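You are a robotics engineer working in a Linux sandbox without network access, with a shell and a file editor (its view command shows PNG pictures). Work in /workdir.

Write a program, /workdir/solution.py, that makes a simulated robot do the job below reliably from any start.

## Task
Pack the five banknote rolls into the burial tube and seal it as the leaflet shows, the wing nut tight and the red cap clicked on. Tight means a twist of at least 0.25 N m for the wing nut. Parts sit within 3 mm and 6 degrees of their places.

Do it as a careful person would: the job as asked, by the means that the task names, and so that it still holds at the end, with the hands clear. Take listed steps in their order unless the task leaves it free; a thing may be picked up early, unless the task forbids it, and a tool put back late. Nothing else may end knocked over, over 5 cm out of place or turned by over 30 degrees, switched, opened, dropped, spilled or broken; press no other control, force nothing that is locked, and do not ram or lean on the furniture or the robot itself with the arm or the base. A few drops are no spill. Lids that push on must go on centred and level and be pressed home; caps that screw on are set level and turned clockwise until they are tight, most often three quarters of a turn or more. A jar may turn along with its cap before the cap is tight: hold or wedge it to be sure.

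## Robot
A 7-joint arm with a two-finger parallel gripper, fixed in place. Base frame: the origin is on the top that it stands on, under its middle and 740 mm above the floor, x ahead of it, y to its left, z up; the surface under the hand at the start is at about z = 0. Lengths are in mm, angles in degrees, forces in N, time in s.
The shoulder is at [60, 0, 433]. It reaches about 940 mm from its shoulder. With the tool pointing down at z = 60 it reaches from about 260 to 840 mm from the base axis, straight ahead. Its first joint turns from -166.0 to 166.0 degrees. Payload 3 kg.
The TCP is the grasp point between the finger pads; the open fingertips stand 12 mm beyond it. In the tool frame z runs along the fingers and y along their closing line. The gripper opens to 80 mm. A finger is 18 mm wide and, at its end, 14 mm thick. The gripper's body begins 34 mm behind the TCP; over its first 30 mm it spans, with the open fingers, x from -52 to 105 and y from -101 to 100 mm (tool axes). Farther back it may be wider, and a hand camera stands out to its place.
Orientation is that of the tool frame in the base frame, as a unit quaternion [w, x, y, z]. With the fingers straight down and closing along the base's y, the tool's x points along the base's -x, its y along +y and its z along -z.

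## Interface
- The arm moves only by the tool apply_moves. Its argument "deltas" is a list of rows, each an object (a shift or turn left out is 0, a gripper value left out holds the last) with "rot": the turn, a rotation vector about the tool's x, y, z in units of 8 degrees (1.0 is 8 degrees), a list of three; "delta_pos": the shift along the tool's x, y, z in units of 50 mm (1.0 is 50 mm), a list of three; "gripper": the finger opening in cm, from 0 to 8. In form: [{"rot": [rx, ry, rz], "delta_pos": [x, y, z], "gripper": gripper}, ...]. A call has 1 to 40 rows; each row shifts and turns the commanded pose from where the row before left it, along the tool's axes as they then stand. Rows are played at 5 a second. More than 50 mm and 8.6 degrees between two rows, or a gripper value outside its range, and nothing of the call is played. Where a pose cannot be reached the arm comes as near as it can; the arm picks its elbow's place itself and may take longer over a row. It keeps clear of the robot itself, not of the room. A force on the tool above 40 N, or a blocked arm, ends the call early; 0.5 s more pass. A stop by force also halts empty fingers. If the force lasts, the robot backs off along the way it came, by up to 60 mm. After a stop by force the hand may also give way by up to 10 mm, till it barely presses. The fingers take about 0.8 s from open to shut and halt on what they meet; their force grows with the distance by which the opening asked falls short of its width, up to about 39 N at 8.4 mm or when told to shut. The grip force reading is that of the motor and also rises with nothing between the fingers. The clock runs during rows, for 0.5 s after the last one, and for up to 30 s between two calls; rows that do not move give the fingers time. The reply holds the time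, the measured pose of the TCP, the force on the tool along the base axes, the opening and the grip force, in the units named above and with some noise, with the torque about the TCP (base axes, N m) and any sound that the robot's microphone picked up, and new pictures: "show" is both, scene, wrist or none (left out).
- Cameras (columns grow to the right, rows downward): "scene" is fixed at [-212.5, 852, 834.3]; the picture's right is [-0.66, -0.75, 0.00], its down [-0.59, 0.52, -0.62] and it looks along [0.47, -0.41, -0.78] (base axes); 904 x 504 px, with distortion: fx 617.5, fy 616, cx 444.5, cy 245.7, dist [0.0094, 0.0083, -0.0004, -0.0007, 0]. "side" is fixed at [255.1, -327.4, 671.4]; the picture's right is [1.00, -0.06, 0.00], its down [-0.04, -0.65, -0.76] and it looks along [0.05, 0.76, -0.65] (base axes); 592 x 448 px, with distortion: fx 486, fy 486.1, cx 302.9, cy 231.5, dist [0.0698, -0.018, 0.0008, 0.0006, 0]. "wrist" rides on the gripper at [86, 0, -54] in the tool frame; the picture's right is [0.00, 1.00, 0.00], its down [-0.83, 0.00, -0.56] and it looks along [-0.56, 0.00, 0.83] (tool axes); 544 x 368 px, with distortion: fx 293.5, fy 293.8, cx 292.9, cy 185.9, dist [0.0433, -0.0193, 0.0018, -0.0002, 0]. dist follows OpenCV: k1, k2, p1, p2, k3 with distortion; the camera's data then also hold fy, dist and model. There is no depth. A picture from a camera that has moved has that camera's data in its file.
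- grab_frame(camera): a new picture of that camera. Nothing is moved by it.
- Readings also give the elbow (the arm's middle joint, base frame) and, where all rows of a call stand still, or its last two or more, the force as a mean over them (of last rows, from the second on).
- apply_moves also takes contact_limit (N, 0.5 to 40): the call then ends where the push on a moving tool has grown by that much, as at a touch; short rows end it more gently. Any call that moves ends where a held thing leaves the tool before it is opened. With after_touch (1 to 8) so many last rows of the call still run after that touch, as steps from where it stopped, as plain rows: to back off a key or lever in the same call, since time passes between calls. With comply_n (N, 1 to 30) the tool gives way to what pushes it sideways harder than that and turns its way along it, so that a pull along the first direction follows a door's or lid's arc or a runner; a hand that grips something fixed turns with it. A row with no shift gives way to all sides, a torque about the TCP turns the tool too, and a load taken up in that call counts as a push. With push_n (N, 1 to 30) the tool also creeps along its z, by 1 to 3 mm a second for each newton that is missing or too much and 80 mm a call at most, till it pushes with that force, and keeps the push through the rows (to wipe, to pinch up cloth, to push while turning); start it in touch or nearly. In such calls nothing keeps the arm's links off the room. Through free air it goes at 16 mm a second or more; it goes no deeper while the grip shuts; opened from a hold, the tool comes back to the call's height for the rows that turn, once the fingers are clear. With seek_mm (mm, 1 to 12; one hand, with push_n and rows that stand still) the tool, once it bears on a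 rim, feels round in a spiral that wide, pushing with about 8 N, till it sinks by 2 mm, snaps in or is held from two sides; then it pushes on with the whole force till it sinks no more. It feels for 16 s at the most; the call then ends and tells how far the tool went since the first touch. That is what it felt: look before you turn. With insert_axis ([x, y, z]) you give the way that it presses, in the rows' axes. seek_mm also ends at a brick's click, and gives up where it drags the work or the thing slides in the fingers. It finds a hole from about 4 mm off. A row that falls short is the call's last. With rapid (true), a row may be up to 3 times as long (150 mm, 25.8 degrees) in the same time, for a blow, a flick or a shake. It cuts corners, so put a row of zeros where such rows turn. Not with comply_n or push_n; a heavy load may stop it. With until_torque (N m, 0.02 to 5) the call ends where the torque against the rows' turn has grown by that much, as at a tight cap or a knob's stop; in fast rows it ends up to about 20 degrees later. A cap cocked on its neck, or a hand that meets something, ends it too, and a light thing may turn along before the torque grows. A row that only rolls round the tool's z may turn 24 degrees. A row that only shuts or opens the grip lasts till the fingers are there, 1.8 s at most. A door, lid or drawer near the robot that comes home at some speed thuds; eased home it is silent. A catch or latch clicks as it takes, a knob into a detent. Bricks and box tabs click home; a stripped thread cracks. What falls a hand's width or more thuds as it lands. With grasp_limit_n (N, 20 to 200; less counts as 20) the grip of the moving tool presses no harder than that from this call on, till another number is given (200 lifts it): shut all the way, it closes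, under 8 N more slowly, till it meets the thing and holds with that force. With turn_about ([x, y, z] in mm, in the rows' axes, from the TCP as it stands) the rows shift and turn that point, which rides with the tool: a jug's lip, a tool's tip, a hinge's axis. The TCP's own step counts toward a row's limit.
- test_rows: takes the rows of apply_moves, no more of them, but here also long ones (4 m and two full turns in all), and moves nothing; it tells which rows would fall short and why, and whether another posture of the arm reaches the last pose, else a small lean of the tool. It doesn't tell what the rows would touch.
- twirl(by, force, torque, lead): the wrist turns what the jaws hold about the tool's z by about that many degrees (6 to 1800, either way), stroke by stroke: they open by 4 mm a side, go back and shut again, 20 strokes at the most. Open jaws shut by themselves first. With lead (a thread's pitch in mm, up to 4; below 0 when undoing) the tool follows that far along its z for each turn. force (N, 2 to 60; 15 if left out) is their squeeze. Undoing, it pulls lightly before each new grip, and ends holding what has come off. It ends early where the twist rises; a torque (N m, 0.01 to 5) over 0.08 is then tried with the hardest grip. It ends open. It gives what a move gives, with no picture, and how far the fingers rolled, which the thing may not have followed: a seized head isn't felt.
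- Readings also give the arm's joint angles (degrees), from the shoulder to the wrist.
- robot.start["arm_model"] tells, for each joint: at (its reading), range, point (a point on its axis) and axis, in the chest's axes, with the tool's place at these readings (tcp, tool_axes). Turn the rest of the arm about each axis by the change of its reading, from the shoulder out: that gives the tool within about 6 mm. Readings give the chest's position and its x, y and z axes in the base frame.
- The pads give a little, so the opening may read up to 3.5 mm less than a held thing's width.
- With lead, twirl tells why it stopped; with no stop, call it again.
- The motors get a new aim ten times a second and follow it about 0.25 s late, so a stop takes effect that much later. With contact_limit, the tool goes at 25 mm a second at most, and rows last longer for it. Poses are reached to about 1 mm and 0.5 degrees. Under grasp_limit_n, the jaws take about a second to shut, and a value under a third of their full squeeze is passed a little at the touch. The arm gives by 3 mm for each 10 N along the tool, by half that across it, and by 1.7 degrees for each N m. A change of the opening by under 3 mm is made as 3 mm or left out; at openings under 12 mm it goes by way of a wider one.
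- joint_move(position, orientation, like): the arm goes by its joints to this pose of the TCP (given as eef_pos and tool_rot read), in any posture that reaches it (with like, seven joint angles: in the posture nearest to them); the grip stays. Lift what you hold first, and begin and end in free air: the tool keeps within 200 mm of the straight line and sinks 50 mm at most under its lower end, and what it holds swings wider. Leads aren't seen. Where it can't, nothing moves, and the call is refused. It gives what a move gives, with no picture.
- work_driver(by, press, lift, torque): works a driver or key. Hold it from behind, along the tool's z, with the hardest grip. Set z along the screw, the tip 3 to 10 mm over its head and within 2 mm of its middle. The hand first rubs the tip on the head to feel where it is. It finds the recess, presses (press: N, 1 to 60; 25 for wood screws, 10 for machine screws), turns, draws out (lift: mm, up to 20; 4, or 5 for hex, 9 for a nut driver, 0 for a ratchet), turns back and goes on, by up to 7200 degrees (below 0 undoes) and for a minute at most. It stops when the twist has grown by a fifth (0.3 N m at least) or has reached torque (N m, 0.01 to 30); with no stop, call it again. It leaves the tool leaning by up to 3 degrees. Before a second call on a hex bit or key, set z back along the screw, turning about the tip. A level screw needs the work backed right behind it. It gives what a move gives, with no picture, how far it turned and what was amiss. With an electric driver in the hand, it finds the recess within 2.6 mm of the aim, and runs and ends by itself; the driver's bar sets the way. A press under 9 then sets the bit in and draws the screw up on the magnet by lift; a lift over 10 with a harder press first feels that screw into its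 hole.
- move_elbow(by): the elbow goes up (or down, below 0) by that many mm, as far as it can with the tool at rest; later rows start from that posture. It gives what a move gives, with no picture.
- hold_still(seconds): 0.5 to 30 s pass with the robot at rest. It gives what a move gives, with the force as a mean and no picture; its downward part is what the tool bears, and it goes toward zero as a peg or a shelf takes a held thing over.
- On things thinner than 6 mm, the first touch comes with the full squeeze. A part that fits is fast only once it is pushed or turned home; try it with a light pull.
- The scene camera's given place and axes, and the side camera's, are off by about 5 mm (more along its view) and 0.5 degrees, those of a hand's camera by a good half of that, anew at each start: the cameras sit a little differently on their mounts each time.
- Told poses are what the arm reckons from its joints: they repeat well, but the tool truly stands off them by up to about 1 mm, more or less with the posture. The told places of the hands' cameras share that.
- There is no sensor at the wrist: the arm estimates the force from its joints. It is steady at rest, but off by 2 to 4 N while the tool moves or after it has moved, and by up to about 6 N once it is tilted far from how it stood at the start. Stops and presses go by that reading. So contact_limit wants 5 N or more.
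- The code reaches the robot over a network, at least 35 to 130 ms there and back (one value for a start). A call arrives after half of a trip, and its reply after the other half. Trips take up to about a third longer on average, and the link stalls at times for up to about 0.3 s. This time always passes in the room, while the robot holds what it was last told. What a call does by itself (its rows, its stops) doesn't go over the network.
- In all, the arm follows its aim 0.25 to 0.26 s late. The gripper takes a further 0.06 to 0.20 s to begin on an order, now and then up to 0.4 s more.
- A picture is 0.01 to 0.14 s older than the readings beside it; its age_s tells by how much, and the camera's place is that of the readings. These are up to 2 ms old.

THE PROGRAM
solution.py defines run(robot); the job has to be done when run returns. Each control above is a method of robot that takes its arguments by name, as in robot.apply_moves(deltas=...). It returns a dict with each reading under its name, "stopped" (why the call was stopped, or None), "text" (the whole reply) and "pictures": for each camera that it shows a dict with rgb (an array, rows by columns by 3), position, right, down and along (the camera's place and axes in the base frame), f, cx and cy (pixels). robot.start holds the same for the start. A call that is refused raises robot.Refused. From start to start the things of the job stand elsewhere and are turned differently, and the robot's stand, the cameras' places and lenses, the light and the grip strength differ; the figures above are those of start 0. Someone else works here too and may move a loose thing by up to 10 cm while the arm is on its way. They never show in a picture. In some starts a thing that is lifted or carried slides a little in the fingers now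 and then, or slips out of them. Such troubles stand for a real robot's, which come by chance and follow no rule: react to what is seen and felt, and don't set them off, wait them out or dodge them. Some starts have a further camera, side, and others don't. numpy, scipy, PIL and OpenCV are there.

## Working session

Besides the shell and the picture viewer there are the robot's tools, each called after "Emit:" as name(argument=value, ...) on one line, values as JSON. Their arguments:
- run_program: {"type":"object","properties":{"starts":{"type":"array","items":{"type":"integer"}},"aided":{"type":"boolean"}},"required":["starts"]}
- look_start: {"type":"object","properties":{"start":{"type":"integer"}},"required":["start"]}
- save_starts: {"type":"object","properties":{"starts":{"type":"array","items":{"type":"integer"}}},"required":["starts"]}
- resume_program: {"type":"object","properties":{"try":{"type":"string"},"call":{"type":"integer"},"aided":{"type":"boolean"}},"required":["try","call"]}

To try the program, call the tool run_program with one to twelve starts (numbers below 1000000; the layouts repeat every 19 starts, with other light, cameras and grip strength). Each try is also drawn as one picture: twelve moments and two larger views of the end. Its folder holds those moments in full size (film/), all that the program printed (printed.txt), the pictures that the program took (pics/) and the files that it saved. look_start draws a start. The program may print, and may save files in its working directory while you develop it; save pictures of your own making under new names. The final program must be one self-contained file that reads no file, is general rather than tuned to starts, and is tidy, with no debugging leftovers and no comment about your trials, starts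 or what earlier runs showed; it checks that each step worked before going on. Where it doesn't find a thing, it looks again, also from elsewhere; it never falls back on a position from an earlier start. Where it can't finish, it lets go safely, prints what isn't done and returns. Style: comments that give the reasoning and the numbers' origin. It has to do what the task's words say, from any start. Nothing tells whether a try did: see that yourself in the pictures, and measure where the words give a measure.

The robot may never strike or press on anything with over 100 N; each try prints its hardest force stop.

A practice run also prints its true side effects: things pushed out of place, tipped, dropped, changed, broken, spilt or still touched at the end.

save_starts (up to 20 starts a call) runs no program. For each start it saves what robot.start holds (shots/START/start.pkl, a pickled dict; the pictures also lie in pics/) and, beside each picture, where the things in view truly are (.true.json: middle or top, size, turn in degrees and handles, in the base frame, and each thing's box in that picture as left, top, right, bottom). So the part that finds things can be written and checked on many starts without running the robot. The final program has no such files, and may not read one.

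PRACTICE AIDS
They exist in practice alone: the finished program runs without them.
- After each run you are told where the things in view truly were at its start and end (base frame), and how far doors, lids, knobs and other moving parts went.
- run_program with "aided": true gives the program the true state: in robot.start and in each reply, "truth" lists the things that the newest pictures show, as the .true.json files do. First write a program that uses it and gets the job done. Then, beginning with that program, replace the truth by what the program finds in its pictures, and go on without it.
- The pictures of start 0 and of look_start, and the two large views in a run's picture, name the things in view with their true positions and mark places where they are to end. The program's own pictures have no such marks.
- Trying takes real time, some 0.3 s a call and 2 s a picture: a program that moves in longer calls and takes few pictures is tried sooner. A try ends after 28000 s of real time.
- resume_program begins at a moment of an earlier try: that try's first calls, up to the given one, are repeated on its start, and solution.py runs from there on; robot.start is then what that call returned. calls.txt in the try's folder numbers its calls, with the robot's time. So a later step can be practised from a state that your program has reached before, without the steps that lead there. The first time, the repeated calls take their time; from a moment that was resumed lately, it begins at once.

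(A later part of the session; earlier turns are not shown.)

```bash
cd /workdir && for s in 64 74 58; do echo "=== $s"; grep -n -B7 -A4 "Trouble with" runs/019_start$s/log.txt | cut -c1-210 | head -90; done
```

```text
=== 64
148-#194 396s placed roll d[ 0.  -0.3  0.5] r[ 0.   0.1 -0.8] E[-1.5  1.4 -0.4] t0/0 merit=0.0 sights=0.0 free=0.0 dz=4.0 tilt=0.1
149-#196 400s stack None d[-0.3  0.3  0.5] r[ 0.  -0.1 -1.4] 
150-#196 400s placed roll d[ 1.4 -1.   0.4] r[ 0.1  0.  -1.3] E[-0.2  0.7 -0.5] t0/0 merit=0.52 sights=0.75 free=0.47 dz=1.88 tilt=2.55
151-== roll at call 196
152-#196 400s plan pipe p[399.7 422.9 208.2] w79.9 g0.1 F[1.6 2.5 2. ] take=15.15 leave=11.23 lean=43 w=3.0
153-#198 412s relocated pipe d[-0.2  0.2  0. ] r[-0.  0. -0.] E[0.  0.4 0. ] t0/0 merit=0.66 sights=0.88
154-#200 414s relocated pipe d[0. 0. 0.] r[ 0.  0. -0.] E[-7.  89.4  0. ] t0/0 merit=0.0 sights=0.75
155:Trouble with the pipe: the pipe is not where it was.
156-#204 419s examined pipe d[  7.4 -89.    0. ] r[-0. -0.  0.] E[0.4 0.4 0. ] t0/0 merit=0.67
157-#206 423s examined pipe d[  7.4 -88.8   0. ] r[ 0. -0.  0.] E[0.4 0.6 0. ] t0/0 merit=0.7
158-#206 423s plan pipe p[434.1  84.7 259.6] w79.9 g0.0 F[ 2.4 -0.4  1.6] take=15.65 leave=14.89 lean=43 w=3.0
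159-#208 434s relocated pipe d[0.1 0.  0. ] r[-0. -0. -0.] E[0.5 0.6 0. ] t0/0 merit=0.68 sights=0.89
--
184-== lid at call 244
185-#246 500s examined washer d[ 0.6 -0.2 -0.8] r[-1.1 -3.5  1.8] E[ 0.6 -0.1 -0.8] t29/29 merit=0.6
186-#249 505s examined washer d[ 0.2 -0.2  0.8] r[-0.1 -2.8  2.2] E[ 0.3 -0.1  0.8] t29/29 merit=0.51
187-#251 514s examined washer d[ 0.3 -0.1  0.9] r[-0.2  2.6 -7. ] E[0.3 0.  0.9] t30/29 merit=0.54
188-#251 514s plan washer p[417.2  47.  147.8] w79.7 g0.0 F[0.2 1.  1.3] take=30.0 leave=17.15 lean=0 w=30.0
189-#253 521s relocated washer d[-0.1  0.   0.2] r[4.2 1.7 2.7] E[0.2 0.  1.1] t34/29 merit=0.66 sights=0.8
190-#255 523s relocated washer d[ 0.   1.2 -1.4] r[ 2.4 -1.7 -2.4] E[ 0.2  1.2 -0.3] t36/29 merit=0.55 sights=1.0
191:Trouble with the washer: there is no room to take the washer.
192-#260 532s examined washer d[ 0.6 -1.2 -0.6] r[-7.9 -2.9  2.1] E[ 0.9 -0.  -0.9] t28/29 merit=0.62
193-#263 538s examined washer d[-0.2 -1.5  0.6] r[-8.4 -1.1  7.1] E[ 0.  -0.3  0.3] t28/29 merit=0.68
194-#265 543s examined washer d[-0.1 -1.3  0.6] r[-7.  -2.9  5.9] E[ 0.1 -0.1  0.4] t29/29 merit=0.63
195-#265 543s plan washer p[416.2  54.6 147.2] w79.7 g0.0 F[ 1.  -0.6  1.2] take=28.92 leave=14.94 lean=10 w=30.0
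--
224-   #307 STOP apply_moves: stopped in row 2: it sank and bears again, or is held from two sides; the commanded pose is now the measured one
225-#307 646s felt p[353.6 405.4 200.7] w16.8 g35.9 F[0.8 0.9 1.1] off[ 2.   2.3 10.8] text=stopped in row 2: it sank and bears again, or is held from two sides; the commanded pose is now the measured one
226-   #308 STOP apply_moves: stopped in row 3: the force on the tool changed by as much as was asked; the commanded pose now lies on the row's line, as far along as the tool got
227-#308 647s lowered p[353.6 405.5 200.7] w16.8 g35.6 F[0.7 0.6 1. ] off[ 0.   0.1 10.8] lift=0.0
228-#309 664s felt p[355.  405.7 199.1] w16.8 g35.9 F[0.4 1.1 9.8] off[1.4 0.3 9.2] 
229-   #310 STOP apply_moves: stopped in row 2: the force on the tool changed by as much as was asked; the commanded pose now lies on the row's line, as far along as the tool got
230-#310 665s lowered p[354.9 405.8 199.3] w16.8 g36.0 F[-0.3  2.4  2.9] off[-0.1  0.1  9.4] lift=0.0
231:Trouble with the nut: the nut does not go down to its place.
232-#314 670s in hand nut d[-1.2  0.8  3.7] r[-1.1  1.2 -0.7] E[ 0.5  0.2 -0. ] t2/12 merit=0.24
233-#314 670s stack None d[ 0.7 -0.1  0.7] r[-0.1  0.1  0.1] 
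234-#316 672s in hand nut d[-0.3  0.2  0.1] r[-0.4  4.  -1.2] E[ 0.6 -0.1  0.2] t4/11 merit=0.19
235-#316 672s stack None d[ 0.6 -0.   0.4] r[-0.   0.1  0.1] 
=== 74
49-#102 238s in hand roll d[ 0.5 -4.  -0.2] r[1.5 0.6 0. ] E[ 0.5  0.6 -0.2] t2/0 merit=0.44
50-#102 238s stack None d[-0.6 -0.9 -0.6] r[ 0. -0. -0.] 
51-#102 238s stack None d[-0.6 -0.9 -0.6] r[ 0. -0. -0.] 
52-#104 241s in hand roll d[ 0.1 -0.7 -0.2] r[-0.4 -0.  -0. ] E[-0.  -0.8  0. ] t0/1 merit=0.46
53-#104 241s stack None d[-0.5  0.7  0.4] r[-0.  -0.2  0.1] 
54-#104 241s cups carrier d[0. 0. 0.] r[-0.  -0.   0.1] E[0.2 0.3 0.3] t0/0 like=0.43 sights=0.85
55-#104 241s stack None d[-0.5  0.7  0.4] r[-0.  -0.2  0. ] 
56:Trouble with the roll: there is no room for the hand with the roll.
57-#109 248s in hand roll d[-0.1  0.   0.3] r[-0.1 -0.  -0. ] E[ 0.5 -0.4 -0.2] t0/1 merit=0.53
58-#109 248s stack None d[-0.7 -1.2 -0.6] r[ 0. -0. -0.] 
59-#109 248s stack None d[-0.7 -1.2 -0.6] r[ 0. -0. -0.] 
60-#111 251s in hand roll d[ 0.3 -0.1 -0.1] r[-0.1  0.  -0. ] E[ 0.5 -0.5  0.7] t0/1 merit=0.46
--
200-#272 577s examined washer d[ 0.3 -0.4 -1.1] r[-1.7 -1.9  2. ] E[ 1.6 -0.6 -1.3] t27/28 merit=0.58
201-#275 582s examined washer d[ 0.  -0.2  0.5] r[-0.8 -4.1  8. ] E[ 1.3 -0.4  0.3] t28/28 merit=0.5
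202-#277 587s examined washer d[ 0.  -0.2  0.4] r[-0.6 -4.1  8. ] E[ 1.3 -0.4  0.3] t28/28 merit=0.53
203-#277 587s plan washer p[ 399.9 -288.7  147.3] w80.0 g0.2 F[ 1.5 -0.3 -1.8] take=14.62 leave=19.69 lean=30 w=30.0
204-#279 597s relocated washer d[0.  0.1 0.2] r[-1.   0.1 -0.6] E[ 1.3 -0.3  0.5] t27/28 merit=0.73 sights=1.0
205-#281 599s relocated washer d[-0.2 -0.1  0.4] r[ 0.2 -0.2  0.2] E[ 1.1 -0.4  0.8] t28/28 merit=0.7 sights=1.0
206-#284 604s gripped p[ 426.9 -308.    23.4] w0.0 g30.3 F[ 0.7 -0.7 -1.5] off[ 0.1  0.  -0.1] 
207:Trouble with the washer: the washer is not between the fingers.
208-#289 611s examined washer d[-36.6 -66.4  -7.3] r[-27.6   0.9  -2.2] E[ 0.5  0.3 -0.5] t0/0 merit=0.64
209-#291 615s examined washer d[-36.4 -66.4  -7.3] r[-27.6   0.9  -2.2] E[ 0.7  0.2 -0.5] t0/0 merit=0.65
210-#291 615s plan washer p[ 368.7 -393.2  147.3] w44.5 g0.1 F[ 1.1 -0.1 -1.8] take=11.36 leave=19.57 lean=20 w=30.0
211-#293 624s relocated washer d[-0.1 -0.3  0. ] r[-0.  -0.   3.1] E[ 0.6 -0.1 -0.5] t0/0 merit=0.58 sights=1.0
=== 58
120-#164 360s lowered p[-103.2 -402.3   31. ] w64.6 g21.6 F[-1.2  3.2  1.7] off[-0.4 -0.8  0.8] lift=0.0
121-#166 362s plan roll p[-102.7 -400.8  158.4] w73.4 g0.0 F[-0.4  0.9  1.5] take=88.1 leave=58.26 lean=62 w=24.0
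122-#168 376s relocated roll d[-1.9 -0.5  0. ] r[-0.   0.  -3.5] E[ 1.3 -0.4 -0.3] t90/90 merit=0.22 sights=1.0
123-#170 378s relocated roll d[-0.4 -0.   0. ] r[0.  0.  0.9] E[ 0.8 -0.4 -0.3] t90/90 merit=0.2 sights=1.0
124-#173 382s gripped p[-109.4 -380.8   25.7] w23.0 g21.9 F[-2.2  2.3  1.2] off[-0.2  0.1  0.2] 
125-   #175 SOUND ['heard: thud']
126-   #175 STOP joint_move: the held thing left the tool; the commanded pose is now the measured one
127:Trouble with the roll: the arm was stopped on its way (the held thing left the tool; the commanded pose is now the measured one).
128-#181 394s examined roll d[ 0.1 -0.1  0. ] r[-0.4  0.4  0. ] E[ 0.6  0.2 -0. ] t90/90 merit=0.37
129-#181 394s ends roll d[0. 0. 0.] r[0. 0. 0.] E[ 0.6  0.2 -0. ] t90/90 clear=8.11570930480957
130-#183 400s examined roll d[ 1.5 -1.5 -0. ] r[ 0.2 -0.2 -0. ] E[ 2.  -1.3 -0.1] t90/90 merit=0.37
131-#183 400s ends roll d[0. 0. 0.] r[0. 0. 0.] E[ 2.  -1.3 -0.1] t90/90 clear=19.999502182006836
--
174-#237 528s relocated roll d[-0.  0.  0.] r[-0.  0. -0.] E[ 2.3 -1.2 -0.1] t90/90 merit=0.37 sights=1.0
175-#240 532s gripped p[277.4  63.1  22.3] w22.8 g22.6 F[-4.4  2.1  2.1] off[0.2 0.4 0.3] 
176-#245 541s in hand roll d[0.2 1.4 0.8] r[2.6 0.  0.4] E[-0.  -1.   0.5] t87/90 merit=0.36
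177-   #247 STOP apply_moves: stopped in row 11: the force on the tool changed by as much as was asked; the commanded pose now lies on the row's line, as far along as the tool got
178-#247 547s lowered p[-107.8 -430.3   30.3] w22.8 g22.0 F[-2.6  0.8  1.5] off[ 0.4 -1.2  0.1] lift=0.0
179-#249 550s plan roll p[-107.4 -429.   156.6] w31.7 g0.1 F[-2.2  1.6  2.1] take=84.2 leave=34.47 lean=-42 w=24.0
180-#251 560s relocated roll d[2.7 0.7 0. ] r[ 0. -0. -0.] E[ 6.9  0.9 -0.3] t90/90 merit=0.13 sights=1.0
181:Trouble with the roll: the roll is not where it was.
182-#255 565s examined roll d[-5.   0.   0.3] r[-0.   0.1  0.2] E[-0.8  0.1 -0.1] t90/90 merit=0.36
183-#255 565s ends roll d[0. 0. 0.] r[0. 0. 0.] E[-0.8  0.1 -0.1] t90/90 clear=10.0270414352417
184-#257 568s examined roll d[-5.  -0.2  0.3] r[-0.   0.   0.3] E[-0.8 -0.1 -0.1] t90/90 merit=0.34
185-#257 568s ends roll d[0. 0. 0.] r[0. 0. 0.] E[-0.8 -0.1 -0.1] t90/90 clear=21.46656036376953
--
198-#275 602s lowered p[ 243.5 -319.5  127.5] w22.3 g21.9 F[-3.4 -1.6  2.1] off[ 0.  -0.7 18.5] lift=0.0
199-#276 619s felt p[ 245.5 -319.8  123.9] w22.3 g22.2 F[-1.8  1.5  9.5] off[ 2.  -1.  14.9] 
200-   #277 STOP apply_moves: stopped in row 3: the force on the tool changed by as much as was asked; the commanded pose now lies on the row's line, as far along as the tool got
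201-#277 620s lowered p[ 245.8 -320.1  123.8] w22.3 g21.9 F[-2.3  1.6  3.6] off[ 0.3 -0.3 14.8] lift=0.0
202-#278 637s felt p[ 245.4 -318.6  122.8] w22.3 g22.1 F[-2.3 -0.7  8.3] off[-0.1  1.2 13.8] 
203-   #279 STOP apply_moves: stopped in row 3: the force on the tool changed by as much as was asked; the commanded pose now lies on the row's line, as far along as the tool got
204-#279 638s lowered p[ 245.5 -318.7  122.7] w22.3 g21.9 F[-0.3  0.   2.8] off[ 0.1 -0.1 13.7] lift=0.0
205:Trouble with the roll: the roll does not go down to its place.
206-#283 643s in hand roll d[-2.8  1.3  3.5] r[6.5 9.8 0.1] E[ 0.2 -0.8  0.7] t12/11 merit=0.37
207-#283 643s stack None d[-0.2 -0.6  0.8] r[ 0.1 -0.   1.6] 
208-#283 643s stack None d[-0.2 -0.6  0.8] r[ 0.1 -0.   1.6] 
209-#285 646s in hand roll d[ 0.1  0.4 -0.3] r[-0.3 -0.  -0. ] E[ 1.  -0.2  0.4] t0/1 merit=0.41
--
269-#356 789s examined nut d[ 0.8 -0.2 -0. ] r[-0.   0.  -1.5] E[ 0.9 -0.3 -0.3] t0/0 merit=0.51
270-#359 797s examined nut d[ 0.4 -0.1 -0. ] r[-0.   0.  -1.9] E[ 0.4 -0.3 -0.3] t0/0 merit=0.51
271-#359 797s plan nut p[   7.4 -489.7  147.5] w79.9 g0.0 F[-2.   2.2  2.1] take=16.41 leave=13.27 lean=30 w=49.0
272-#361 818s relocated nut d[-0.6  0.1  0. ] r[0.  0.  0.3] E[-0.2 -0.1 -0.3] t0/0 merit=0.54 sights=1.0
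273-#363 819s relocated nut d[ 0.1 -0.2  0. ] r[-0.  -0.  -0.1] E[-0.1 -0.3 -0.3] t0/0 merit=0.46 sights=1.0
274-#366 824s gripped p[ -25.4 -498.9   28.1] w48.7 g22.0 F[0.7 2.5 2.9] off[-0.2 -0.6  0.4] 
275-   #367 STOP apply_moves: stopped in row 7: the held thing left the tool; the commanded pose is now the measured one
276:Trouble with the nut: the hand did not arrive (stopped in row 7: the held thing left the tool; the commanded pose is now the measured one).
277-#371 830s examined nut d[ 0.   6.4 -0. ] r[ -0.4  -0.1 176.7] E[ 0.2 -0.8 -0.3] t0/0 merit=0.57
278-#373 839s examined nut d[ 0.2  6.5 -0. ] r[ -0.4  -0.1 176.8] E[ 0.4 -0.7 -0.3] t0/0 merit=0.55
279-#373 839s plan nut p[ -23.3 -461.4  147.8] w0.0 g14.6 F[-1.   0.6  2.2] take=18.72 leave=13.24 lean=30 w=49.0
280-#375 862s relocated nut d[-0.3  0.2  0. ] r[ 0.  0. -0.] E[ 0.1 -0.6 -0.3] t0/0 merit=0.55 sights=1.0
--
302-#470 1061s ends cap d[0. 0. 0.] r[0. 0. 0.] E[ 0.1 -0.5 -0.6] t90/90 clear=2.6
303-#470 1061s plan cap p[ -58.1 -536.   147.6] w79.4 g0.1 F[-1.1  1.8  2.1] take=13.08 leave=21.64 lean=-58 w=15.0
304-#472 1070s relocated cap d[-0.1 -0.   0. ] r[ 0.  -0.   0.8] E[ 0.1 -0.5 -0.6] t90/90 merit=0.55 sights=1.0
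305-#474 1071s relocated cap d[0.2 0.  0. ] r[ 0.   0.  -0.3] E[ 0.2 -0.5 -0.6] t90/90 merit=0.58 sights=1.0
306-#477 1076s gripped p[ -58.  -572.    17.9] w13.9 g22.2 F[-1.6  1.4  2.4] off[-0.2  0.3  0.9] 
307-   #479 SOUND ['heard: thud']
308-   #479 STOP joint_move: the held thing left the tool; the commanded pose is now the measured one
309:Trouble with the cap: the arm was stopped on its way (the held thing left the tool; the commanded pose is now the measured one).
310-#483 1085s examined p[  26.4 -554.   149.5] w0.0 g17.1 F[-2.2  0.7  3.2] merit=0
311-#496 1106s examined cap d[0. 0. 0.] r[0. 0. 0.] E[ 0.8  0.1 -0.6] t90/90 merit=0.49
312-#496 1106s ends cap d[0. 0. 0.] r[0. 0. 0.] E[ 0.8  0.1 -0.6] t90/90 clear=0.6
313-#498 1108s examined cap d[0. 0. 0.] r[0. 0. 0.] E[ 0.8  0.1 -0.6] t90/90 merit=0.59
```

```bash
cd /workdir && sed -n 205,262p runs/019_start64/log.txt | cut -c1-200; for s in 58 67 69 71 75; do echo "== $s"; grep "placed roll" runs/019_start$s/log.txt | awk '{for(i=1;i<=NF;i++) if($i ~ /^E\[/){print $1,$i,$(i+1),$(i+2),$(i+3),$(i+4)}}' | tr '\n' ';'; echo; done
```

```text
   #280 STOP apply_moves: stopped in row 2: it sank and bears again, or is held from two sides; the commanded pose is now the measured one
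#280 577s felt p[346.6 397.5 172.1] w29.0 g35.9 F[1.9 2.4 1.6] off[-1.1 -3.   1.5] text=stopped in row 2: it sank and bears again, or is held from two sides; the commanded pose is now the measured one
#281 578s lowered p[346.9 397.8 171.8] w29.0 g35.9 F[2.  3.7 2.5] off[0.3 0.3 1.2] lift=0.38
#284 582s stack None d[-0.1 -0.5  1. ] r[ 0.2 -0.   0. ] 
#284 582s placed washer d[-0.2 -1.3  1. ] r[0.1 0.1 0.1] E[ 0.7 -0.1 -0.1] t0/0 merit=0.62 sights=0.81 free=0.61 dz=-0.21 tilt=0.53
== washer at call 284
#287 586s examined nut d[-0.1 -0.3  0.5] r[  3.1 -10.3  20.7] E[ 0.4  0.3 -0.2] t33/31 merit=0.39
#289 593s examined nut d[ 0.2 -0.2  1.1] r[   3.5   91.  -153.6] E[0.7 0.4 0.4] t32/31 merit=0.51
#291 603s examined nut d[ 0.2 -0.2  1.3] r[   2.9   90.  -154.5] E[0.7 0.4 0.6] t31/31 merit=0.49
#291 603s plan nut p[482.4  39.5 147. ] w79.4 g0.1 F[-0.3  0.1  1.8] take=29.15 leave=28.61 lean=30 w=17.81
#293 623s relocated nut d[-0.2  0.2 -0.9] r[ 2.   0.3 -0.2] E[ 0.5  0.6 -0.4] t33/31 merit=0.54 sights=1.0
#295 625s relocated nut d[-0.1 -0.3  0.8] r[-0.1 -0.1  0.2] E[0.4 0.3 0.5] t33/31 merit=0.53 sights=1.0
#298 629s gripped p[451.   40.6  21. ] w17.0 g36.0 F[ 1.2 -1.3  3.8] off[ 0.6 -0.4  0.4] 
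#302 636s in hand nut d[ 0.   0.  -3.1] r[ 2.7 -3.4  1.2] E[ 2.   0.5 -3.8] t4/10 merit=0.22
#302 636s stack None d[-0.  -0.3  0.6] r[-0.1  0.  -0. ] 
#304 639s in hand nut d[-0.1  0.4 -0.1] r[ 1.4 -0.6  1. ] E[ 2.   0.9 -3.7] t1/13 merit=0.21
#304 639s stack None d[-0.2 -0.4  0.4] r[ 0.  -0.  -0.1] 
   #306 STOP apply_moves: stopped in row 6: the force on the tool changed by as much as was asked; the commanded pose now lies on the row's line, as far along as the tool got
#306 642s lowered p[352.5 403.8 209.4] w16.8 g36.2 F[0.8 1.8 0.6] off[ 0.9  0.7 19.5] lift=0.0
   #307 STOP apply_moves: stopped in row 2: it sank and bears again, or is held from two sides; the commanded pose is now the measured one
#307 646s felt p[353.6 405.4 200.7] w16.8 g35.9 F[0.8 0.9 1.1] off[ 2.   2.3 10.8] text=stopped in row 2: it sank and bears again, or is held from two sides; the commanded pose is now the measured one
   #308 STOP apply_moves: stopped in row 3: the force on the tool changed by as much as was asked; the commanded pose now lies on the row's line, as far along as the tool got
#308 647s lowered p[353.6 405.5 200.7] w16.8 g35.6 F[0.7 0.6 1. ] off[ 0.   0.1 10.8] lift=0.0
#309 664s felt p[355.  405.7 199.1] w16.8 g35.9 F[0.4 1.1 9.8] off[1.4 0.3 9.2] 
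   #310 STOP apply_moves: stopped in row 2: the force on the tool changed by as much as was asked; the commanded pose now lies on the row's line, as far along as the tool got
#310 665s lowered p[354.9 405.8 199.3] w16.8 g36.0 F[-0.3  2.4  2.9] off[-0.1  0.1  9.4] lift=0.0
Trouble with the nut: the nut does not go down to its place.
#314 670s in hand nut d[-1.2  0.8  3.7] r[-1.1  1.2 -0.7] E[ 0.5  0.2 -0. ] t2/12 merit=0.24
#314 670s stack None d[ 0.7 -0.1  0.7] r[-0.1  0.1  0.1] 
#316 672s in hand nut d[-0.3  0.2  0.1] r[-0.4  4.  -1.2] E[ 0.6 -0.1  0.2] t4/11 merit=0.19
#316 672s stack None d[ 0.6 -0.   0.4] r[-0.   0.1  0.1] 
   #318 STOP apply_moves: stopped in row 8: the force on the tool changed by as much as was asked; the commanded pose now lies on the row's line, as far along as the tool got
#318 676s lowered p[355.6 398.9 196.2] w16.8 g36.0 F[1.6 0.5 2.4] off[0.5 0.  9.6] lift=0.0
   #319 STOP apply_moves: stopped in row 2: it sank and bears again, or is held from two sides; the commanded pose is now the measured one
#319 684s felt p[355.3 398.8 190.4] w17.0 g36.2 F[1.7 1.3 2.4] off[ 0.2 -0.1  3.8] text=stopped in row 2: it sank and bears again, or is held from two sides; the commanded pose is now the measured one
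   #320 STOP apply_moves: stopped in row 2: the force on the tool changed by as much as was asked; the commanded pose now lies on the row's line, as far along as the tool got
#320 685s lowered p[355.3 398.8 190.2] w17.0 g35.9 F[1.6 1.  2.6] off[0.  0.  3.6] lift=0.0
#323 688s stack None d[0.5 0.  0.8] r[-0.   0.2  0. ] 
#323 688s placed nut d[ 0.4 -0.2  1.6] r[-0.2 -0.1 -1.3] E[ 0.3 -0.   1.2] t0/0 merit=0.32 sights=0.87 free=0.38 dz=2.77 tilt=0.91
#325 692s stack None d[ 0.3 -0.1  0.5] r[-0.   0.1 -0. ] 
#325 692s placed nut d[ 0.5 -0.4  0.8] r[ 0.1  0.1 -1.2] E[ 0.4 -0.3  0.3] t0/0 merit=0.25 sights=0.89 free=0.27 dz=4.28 tilt=1.59
== nut at call 325
#327 696s stack None d[ 0.5 -0.1  0.8] r[0.  0.2 0.2] 
#327 696s nut nut d[ 0.2 -0.3  8.3] r[  0.5  -0.1 147.5] E[ 0.9 -0.3  1.2] t0/0 merit=0.42
   #391 STOP apply_moves: stopped in row 11: the torque grew by the amount asked; the commanded pose is now the measured one
#400 866s pulled p[348.1 399.9 179.6] w18.0 g35.3 F[-0.1  1.8  0.7] twists=[0.29, 0.3, 0.25, 0.28, 0.31, 0.44, 0.54, 0.56, 0.63]
#403 869s stack None d[0.1 0.3 0.8] r[-0.1  0.1  0. ] 
#403 869s nut nut d[-0.3 -0.6  0.5] r[  0.2   0.2 116.2] E[-0.2 -0.1  0.4] t0/0 merit=0.34
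== nut at call 403
#405 872s examined cap d[ 1.5 -0.5  0. ] r[-5.  -9.7 -1.6] E[ 1.   0.3 -0.6] t90/90 merit=0.56
#405 872s ends cap d[0. 0. 0.] r[0. 0. 0.] E[ 1.   0.3 -0.6] t90/90 clear=0.8
#408 880s examined cap d[ 0.9 -0.8  0. ] r[-4.9 -9.8 -0.8] E[ 0.5  0.  -0.6] t90/90 merit=0.52
#408 880s ends cap d[0. 0. 0.] r[0. 0. 0.] E[ 0.5  0.  -0.6] t90/90 clear=2.3
#408 880s plan cap p[334.5 129.1 149.6] w79.7 g0.1 F[ 1.8 -0.6  1.6] take=89.78 leave=37.29 lean=77 w=14.8
#410 891s relocated cap d[0.6 0.6 0. ] r[-0.   0.   1.4] E[ 1.1  0.7 -0.6] t90/90 merit=0.65 sights=1.0
#412 893s relocated cap d[0.2 0.2 0. ] r[ 0.  0. -0.] E[ 1.3  0.9 -0.6] t90/90 merit=0.7 sights=1.0
#415 898s gripped p[296.   62.9  22.2] w14.4 g21.6 F[ 0.8 -0.9  3. ] off[-0.2  0.2 -0.4] 
#421 908s in hand cap d[ 0.2 -0.3  0. ] r[-0.1 -0.1 -0. ] E[-0.2 -0.2 -1.3] t0/0 merit=0.57
== 58
#94 E[-0.6 0.8 -0.3] t0/0 merit=0.47;#113 E[-0.4 -0.6 -0.3] t1/0 merit=0.47;#147 E[-0.2 -0.1 0.4] t0/0 merit=0.0;#150 E[-0.6 0.2 0.1] t0/0 merit=0.41;#228 E[-4.3 1.9 -1. ] t0/0;#230 E[-2.9 -0.3 -0.8] t0/0 merit=0.19;#232 E[-3.5 2.1 -0.8] t1/0 merit=0.32;#293 E[ 0.6 -0.3 1. ];
== 67
#102 E[-0.9 -0.5 -0.4] t1/0 merit=0.54;#120 E[-0.6 -0.4 -0.5] t0/0 merit=0.55;#139 E[-0.2 -1. -0.3] t0/0 merit=0.52;#165 E[-0.7 -1.9 -0.9] t0/0 merit=0.0;#168 E[ 0.2 -0.7 0.3] t0/0;#205 E[-0.4 -0.5 -0.2] t0/0 merit=0.51;
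== 69
#138 E[-0.7 0.1 -0. ] t0/0;#157 E[-0.2 0.5 0. ] t1/0;#175 E[-0.1 -0.3 0.3] t0/0 merit=0.53;#193 E[-0. -0.5 -0.2] t0/0 merit=0.51;#232 E[ 0.2 -0.3 -0.1] t0/0;#235 E[ 0.1 -0.1 0.2] t0/0;
== 71
#91 E[-1.1 -0.7 -0.7] t0/0 merit=0.47;#109 E[-0.8 -0.3 -0.7] t1/0 merit=0.5;#128 E[-1.4 -0.5 -0.6] t0/0 merit=0.46;#158 E[-0.3 -0.4 -0.2] t0/0 merit=0.53;#177 E[-0. 0.2 0.6] t0/0 merit=0.0;#179 E[-0. -1.3 0.9] t0/0 merit=0.43;
== 75
#101 E[-0.2 0.4 -1.2] t0/0 merit=0.48;#120 E[-0.4 -0.6 -1.3] t0/0 merit=0.49;#139 E[ 0. -0.7 -1.2] t0/0;#197 E[-0.3 -0.9 -0.5] t0/0 merit=0.0;#200 E[-0.1 0.3 -0.3] t0/0 merit=0.45;#237 E[-0. 0.1 -0.7] t1/0 merit=0.48;
```

```bash
cd /workdir && sed -n 96,232p runs/019_start58/log.txt | grep -v "stack None" | cut -c1-190
```

```text
#132 288s relocated roll d[0.  0.1 0. ] r[ 0. -0.  0.] E[ 0.5 -0.2 -0.1] t90/90 merit=0.4 sights=1.0
#135 292s gripped p[ 586.3 -194.6   16.1] w22.8 g22.2 F[-0.7  0.7  2.6] off[-0.2 -0.5  0. ] 
#139 303s in hand roll d[ 0.2 -0.1 -0.1] r[-0.4  0.7 -0. ] E[ 0.5 -0.5  0.2] t0/1 merit=0.5
#141 306s in hand roll d[ 0.2 -0.7  0.1] r[0.1 0.  0. ] E[ 0.1 -1.1  0.8] t0/1 merit=0.46
#141 306s cups carrier d[-0. -0.  0.] r[-0.   0.   0.1] E[-0.1 -1.3  0.9] t0/0 like=0.35 sights=0.74
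   #143 STOP apply_moves: stopped in row 12: the force on the tool changed by as much as was asked; the commanded pose now lies on the row's line, as far along as the tool got
#143 310s lowered p[ 243.7 -265.1  107.9] w22.8 g21.4 F[-0.6  1.   5.2] off[-0.5 -0.6 -0.6] lift=0.0
#144 311s cups carrier d[ 0.2 -0.   0. ] r[ 0.  -0.   0.2] E[-0.5 -0.3  0.6] t0/0 like=0.47 sights=0.72
#147 316s placed roll d[-0.  -0.5  0.7] r[0. 0. 0.] E[-0.2 -0.1  0.4] t0/0 merit=0.0 sights=0.0 free=0.0 dz=4.0 tilt=0.32
#150 320s placed roll d[-0.5 -0.2  0.4] r[ 0.1  0.3 -0.1] E[-0.6  0.2  0.1] t0/0 merit=0.41 sights=0.72 free=0.42 dz=0.83 tilt=1.05
== roll at call 150
#150 320s restage p[ 258.4 -330.7  196.9] w79.9 g0.1 F[0.1 2.6 2.3] place=[-107.8 -434.4   19.7] take=30.74 leave=22.98 lean=-140 w=65.1
#153 340s relocated roll d[0.  0.5 0. ] r[ 0.  -0.  -0.4] E[ 0.1  1.1 -0.1] t90/90 merit=0.29 sights=1.0
#155 342s relocated roll d[ 0.4 -0.3  0. ] r[-0.  -0.   0.1] E[ 0.5  0.8 -0.1] t90/90 merit=0.27 sights=0.99
#158 347s gripped p[ 494.4 -230.1   23.8] w64.6 g22.1 F[1.1 1.7 3.4] off[ 0.3 -0.3 -0.4] 
#162 355s in hand roll d[ 0.4 -0.2  0.4] r[ 0.5 -0.   0. ] E[ 0.4 -0.8  0.3] t89/90 merit=0.42
   #164 STOP apply_moves: stopped in row 11: the force on the tool changed by as much as was asked; the commanded pose now lies on the row's line, as far along as the tool got
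#164 360s lowered p[-103.2 -402.3   31. ] w64.6 g21.6 F[-1.2  3.2  1.7] off[-0.4 -0.8  0.8] lift=0.0
#166 362s plan roll p[-102.7 -400.8  158.4] w73.4 g0.0 F[-0.4  0.9  1.5] take=88.1 leave=58.26 lean=62 w=24.0
#168 376s relocated roll d[-1.9 -0.5  0. ] r[-0.   0.  -3.5] E[ 1.3 -0.4 -0.3] t90/90 merit=0.22 sights=1.0
#170 378s relocated roll d[-0.4 -0.   0. ] r[0.  0.  0.9] E[ 0.8 -0.4 -0.3] t90/90 merit=0.2 sights=1.0
#173 382s gripped p[-109.4 -380.8   25.7] w23.0 g21.9 F[-2.2  2.3  1.2] off[-0.2  0.1  0.2] 
   #175 SOUND ['heard: thud']
   #175 STOP joint_move: the held thing left the tool; the commanded pose is now the measured one
Trouble with the roll: the arm was stopped on its way (the held thing left the tool; the commanded pose is now the measured one).
#181 394s examined roll d[ 0.1 -0.1  0. ] r[-0.4  0.4  0. ] E[ 0.6  0.2 -0. ] t90/90 merit=0.37
#181 394s ends roll d[0. 0. 0.] r[0. 0. 0.] E[ 0.6  0.2 -0. ] t90/90 clear=8.11570930480957
#183 400s examined roll d[ 1.5 -1.5 -0. ] r[ 0.2 -0.2 -0. ] E[ 2.  -1.3 -0.1] t90/90 merit=0.37
#183 400s ends roll d[0. 0. 0.] r[0. 0. 0.] E[ 2.  -1.3 -0.1] t90/90 clear=19.999502182006836
#187 411s examined roll d[38.1  1.7  4.1] r[-1.3 98.6 -6.3] E[-0.6  1.1  5.6] t95/90 merit=0.39
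#187 411s ends roll d[0. 0. 0.] r[0. 0. 0.] E[-0.6  1.1  5.6] t95/90 clear=7.199873447418213
#189 414s examined roll d[38.7  2.5 -1.5] r[-134.9    2.6  116.8] E[ 0.   1.9 -0.1] t90/90 merit=0.37
#189 414s ends roll d[0. 0. 0.] r[0. 0. 0.] E[ 0.   1.9 -0.1] t90/90 clear=12.49679183959961
#189 414s restage p[  -3.3 -445.3  150.3] w0.0 g17.0 F[0.1 0.6 1.3] place=[-107.8 -434.4   19.7] take=29.37 leave=9.9 lean=-150 w=65.1
#192 430s relocated roll d[-0.4 -0.1  0. ] r[-0.  -0.  -0.1] E[-0.4  1.8 -0.1] t90/90 merit=0.34 sights=1.0
#194 432s relocated roll d[-0. -0.  0.] r[-0.  0.  0.] E[-0.4  1.8 -0.1] t90/90 merit=0.37 sights=1.0
#197 436s gripped p[ -42.6 -444.    26.8] w64.3 g22.1 F[0.3 1.8 3.3] off[-0.2  0.4 -0.2] 
#200 441s in hand roll d[ 0.3 -0.1  1. ] r[-0.1  0.  -0.2] E[-0.7  0.1  0.7] t90/90 merit=0.35
   #202 STOP apply_moves: stopped in row 11: the force on the tool changed by as much as was asked; the commanded pose now lies on the row's line, as far along as the tool got
#202 446s lowered p[-116.8 -401.8   26.6] w64.3 g21.9 F[1.1 2.2 4.6] off[-0.6 -0.1  0.9] lift=0.0
#204 449s plan roll p[-115.5 -401.3  154.5] w73.4 g0.1 F[-1.6  0.4  3.6] take=73.39 leave=32.94 lean=-50 w=24.0
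#206 458s relocated roll d[3.8 0.7 0. ] r[ 0.  -0.   0.1] E[-0.  -0.1 -0.3] t90/90 merit=0.35 sights=1.0
#208 460s relocated roll d[-0.   0.1  0. ] r[-0.   0.  -0.1] E[-0.   0.  -0.3] t90/90 merit=0.31 sights=1.0
#211 464s gripped p[-105.9 -374.3   29.7] w22.8 g21.9 F[0.6 1.1 4.1] off[ 0.   0.3 -0.6] 
#216 474s in hand roll d[ 0.2 -1.6 -0.3] r[-1.7 -0.9 -0. ] E[ 0.2 -0.6  1.2] t2/1 merit=0.39
#218 477s in hand roll d[ 0.1 -1.7  0.4] r[-2.3 -1.  -0. ] E[-0.4 -2.3  1.5] t3/2 merit=0.4
#218 477s cups carrier d[-0. -0.  0.] r[-0.  -0.  -0.1] E[-0.7  0.4  0.5] t0/0 like=0.36 sights=0.83
   #220 STOP apply_moves: stopped in row 4: the force on the tool changed by as much as was asked; the commanded pose now lies on the row's line, as far along as the tool got
#220 480s lowered p[ 194.8 -322.7  126.4] w22.8 g22.0 F[-2.8  0.7  2.6] off[ 0.1 -0.5 17.8] lift=0.0
   #221 STOP apply_moves: stopped in row 2: it sank and bears again, or is held from two sides; the commanded pose is now the measured one
#221 490s felt p[ 194.9 -321.   108.9] w22.8 g21.8 F[-2.2 -0.9  4.5] off[0.2 1.2 0.3] text=stopped in row 2: it sank and bears again, or is held from two sides; the commanded pose is now the
   #222 STOP apply_moves: stopped in row 4: the force on the tool changed by as much as was asked; the commanded pose now lies on the row's line, as far along as the tool got
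#222 491s lowered p[ 194.7 -321.4  108.9] w22.8 g22.0 F[-0.9  0.2  4.4] off[-0.2 -0.4  0.3] lift=0.0
#223 492s cups carrier d[ 0.1  0.5 -0. ] r[ 0. -0. -6.] E[-1.3 -0.   0.7] t0/0 like=0.2 sights=0.8
#224 494s cranked p[ 198.  -322.6  109.3] w22.8 g21.7 F[-2.4  0.1  3.3] off=-5.83
#225 494s cups carrier d[0.1 0.3 0. ] r[ 0.  -0.   0.1] E[-1.2  0.3  0.7] t0/0 like=0.24 sights=0.77
#228 500s placed roll d[-0.2  1.3 -0.4] r[0.  0.  0.1] E[-4.3  1.9 -1. ] t0/0 merit=0.0 sights=0.0 free=0.0 dz=4.0 tilt=0.31
#230 504s placed roll d[ 1.3 -0.9 -0.2] r[-0.2  0.3  0.1] E[-2.9 -0.3 -0.8] t0/0 merit=0.19 sights=0.81 free=0.41 dz=6.75 tilt=1.08
#232 510s placed roll d[ 0.6  1.4 -0.2] r[ 0.2 -0.4  0.2] E[-3.5  2.1 -0.8] t1/0 merit=0.32 sights=0.71 free=0.35 dz=-0.2 tilt=6.36
== roll at call 232
#232 510s restage p[ 239.5 -357.7  197.2] w79.9 g0.1 F[-1.7  0.4  0.5] place=[-107.8 -434.4   19.7] take=60.22 leave=27.8 lean=130 w=24.0
#235 526s relocated roll d[0.3 0.1 0. ] r[-0.   0.   0.2] E[ 2.3 -1.2 -0.1] t90/90 merit=0.38 sights=1.0
#237 528s relocated roll d[-0.  0.  0.] r[-0.  0. -0.] E[ 2.3 -1.2 -0.1] t90/90 merit=0.37 sights=1.0
#240 532s gripped p[277.4  63.1  22.3] w22.8 g22.6 F[-4.4  2.1  2.1] off[0.2 0.4 0.3] 
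#245 541s in hand roll d[0.2 1.4 0.8] r[2.6 0.  0.4] E[-0.  -1.   0.5] t87/90 merit=0.36
   #247 STOP apply_moves: stopped in row 11: the force on the tool changed by as much as was asked; the commanded pose now lies on the row's line, as far along as the tool got
#247 547s lowered p[-107.8 -430.3   30.3] w22.8 g22.0 F[-2.6  0.8  1.5] off[ 0.4 -1.2  0.1] lift=0.0
#249 550s plan roll p[-107.4 -429.   156.6] w31.7 g0.1 F[-2.2  1.6  2.1] take=84.2 leave=34.47 lean=-42 w=24.0
#251 560s relocated roll d[2.7 0.7 0. ] r[ 0. -0. -0.] E[ 6.9  0.9 -0.3] t90/90 merit=0.13 sights=1.0
Trouble with the roll: the roll is not where it was.
#255 565s examined roll d[-5.   0.   0.3] r[-0.   0.1  0.2] E[-0.8  0.1 -0.1] t90/90 merit=0.36
#255 565s ends roll d[0. 0. 0.] r[0. 0. 0.] E[-0.8  0.1 -0.1] t90/90 clear=10.0270414352417
#257 568s examined roll d[-5.  -0.2  0.3] r[-0.   0.   0.3] E[-0.8 -0.1 -0.1] t90/90 merit=0.34
#257 568s ends roll d[0. 0. 0.] r[0. 0. 0.] E[-0.8 -0.1 -0.1] t90/90 clear=21.46656036376953
#257 568s plan roll p[ -82.3 -401.6  147.8] w79.9 g0.0 F[-2.2  2.1  1.1] take=73.48 leave=34.23 lean=-42 w=24.0
#260 579s relocated roll d[0.1 0.6 0. ] r[-0.   0.   0.1] E[-0.7  0.5 -0.1] t90/90 merit=0.39 sights=1.0
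#262 581s relocated roll d[-0.1  0.1  0. ] r[ 0.  -0.  -0.1] E[-0.8  0.6 -0.1] t90/90 merit=0.36 sights=1.0
#265 585s gripped p[-118.3 -374.6   34.2] w22.3 g21.8 F[1.8 0.9 2.8] off[-0.2  0.   0.3] 
#271 596s in hand roll d[-0.4  0.5  1. ] r[ 0.5 -0.4 -0. ] E[ 0.5 -1.5  2.1] t1/4 merit=0.37
#273 599s in hand roll d[ 0.3 -0.1  0.1] r[0.2 0.1 0. ] E[ 1.2 -1.7  2.1] t0/3 merit=0.3
#273 599s cups carrier d[0.8 0.2 0. ] r[-0.   0.   3.8] E[0.3 0.4 0.6] t0/0 like=0.22 sights=0.8
   #275 STOP apply_moves: stopped in row 4: the force on the tool changed by as much as was asked; the commanded pose now lies on the row's line, as far along as the tool got
#275 602s lowered p[ 243.5 -319.5  127.5] w22.3 g21.9 F[-3.4 -1.6  2.1] off[ 0.  -0.7 18.5] lift=0.0
#276 619s felt p[ 245.5 -319.8  123.9] w22.3 g22.2 F[-1.8  1.5  9.5] off[ 2.  -1.  14.9] 
   #277 STOP apply_moves: stopped in row 3: the force on the tool changed by as much as was asked; the commanded pose now lies on the row's line, as far along as the tool got
#277 620s lowered p[ 245.8 -320.1  123.8] w22.3 g21.9 F[-2.3  1.6  3.6] off[ 0.3 -0.3 14.8] lift=0.0
#278 637s felt p[ 245.4 -318.6  122.8] w22.3 g22.1 F[-2.3 -0.7  8.3] off[-0.1  1.2 13.8] 
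   #279 STOP apply_moves: stopped in row 3: the force on the tool changed by as much as was asked; the commanded pose now lies on the row's line, as far along as the tool got
#279 638s lowered p[ 245.5 -318.7  122.7] w22.3 g21.9 F[-0.3  0.   2.8] off[ 0.1 -0.1 13.7] lift=0.0
Trouble with the roll: the roll does not go down to its place.
#283 643s in hand roll d[-2.8  1.3  3.5] r[6.5 9.8 0.1] E[ 0.2 -0.8  0.7] t12/11 merit=0.37
#285 646s in hand roll d[ 0.1  0.4 -0.3] r[-0.3 -0.  -0. ] E[ 1.  -0.2  0.4] t0/1 merit=0.41
#285 646s cups carrier d[0.  0.1 0. ] r[-0.  -0.   3.6] E[0.2 0.2 0.3] t0/0 like=0.26 sights=0.76
#287 651s lowered p[ 247.2 -311.9  109. ] w22.3 g21.6 F[-1.  -0.2  8.2] off[ 0.3 -0.8  0.3] lift=0.0
#288 652s cups carrier d[-0.3  0.   0. ] r[0.  0.  0.3] E[ 0.3 -0.3  0.6] t0/0 like=0.24 sights=0.77
#289 653s cranked p[ 246.7 -312.8  109. ] w22.3 g22.0 F[ 0.3  2.7 10.3] off=1.84
#290 653s cups carrier d[-0.2 -0.1  0. ] r[ 0.   0.  -0.2] E[ 0.2 -0.2  0.2] t0/0 like=0.25 sights=0.77
#293 658s placed roll d[-0.2 -0.7  1.3] r[0.  0.2 0.2] E[ 0.6 -0.3  1. ] t0/0 merit=0.46 sights=0.65 free=0.45 dz=0.35 tilt=1.19
== roll at call 293
#293 658s plan pipe p[ 245.5 -311.9  262.8] w79.7 g0.1 F[-0.4  1.4  0.9] take=22.93 leave=6.01 lean=43 w=3.0
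#295 670s relocated pipe d[-0.  -0.1  0. ] r[-0. -0.  0.] E[-0.1 -0.6  0. ] t0/0 merit=0.6 sights=0.89
#297 672s relocated pipe d[ 0.3 -0.1  0. ] r[-0. -0.  0.] E[ 0.1 -0.7  0. ] t0/0 merit=0.57 sights=0.75
#300 676s gripped p[  42.3 -447.6  115.1] w4.1 g22.2 F[-2.3  0.7  1.6] off[-0.2  0.  -0. ] 
#303 680s in hand pipe d[ 0.5 -1.8 -0.3] r[-0.1  0.1 -0. ] E[ 1.  -0.5 -0.4] t0/0 merit=0.42
#305 683s in hand pipe d[-0.1  0.3  0.7] r[ 0.1  0.  -0. ] E[ 0.3 -0.4 -0.3] t0/0 merit=0.42
   #308 STOP apply_moves: stopped in row 2: the force on the tool changed by as much as was asked; the commanded pose now lies on the row's line, as far along as the tool got
#308 694s lowered p[ 162.6 -304.9  131.3] w4.1 g22.4 F[-1.9  0.8  1.8] off[-0.3 -0.1 -0.2] lift=0.0
```

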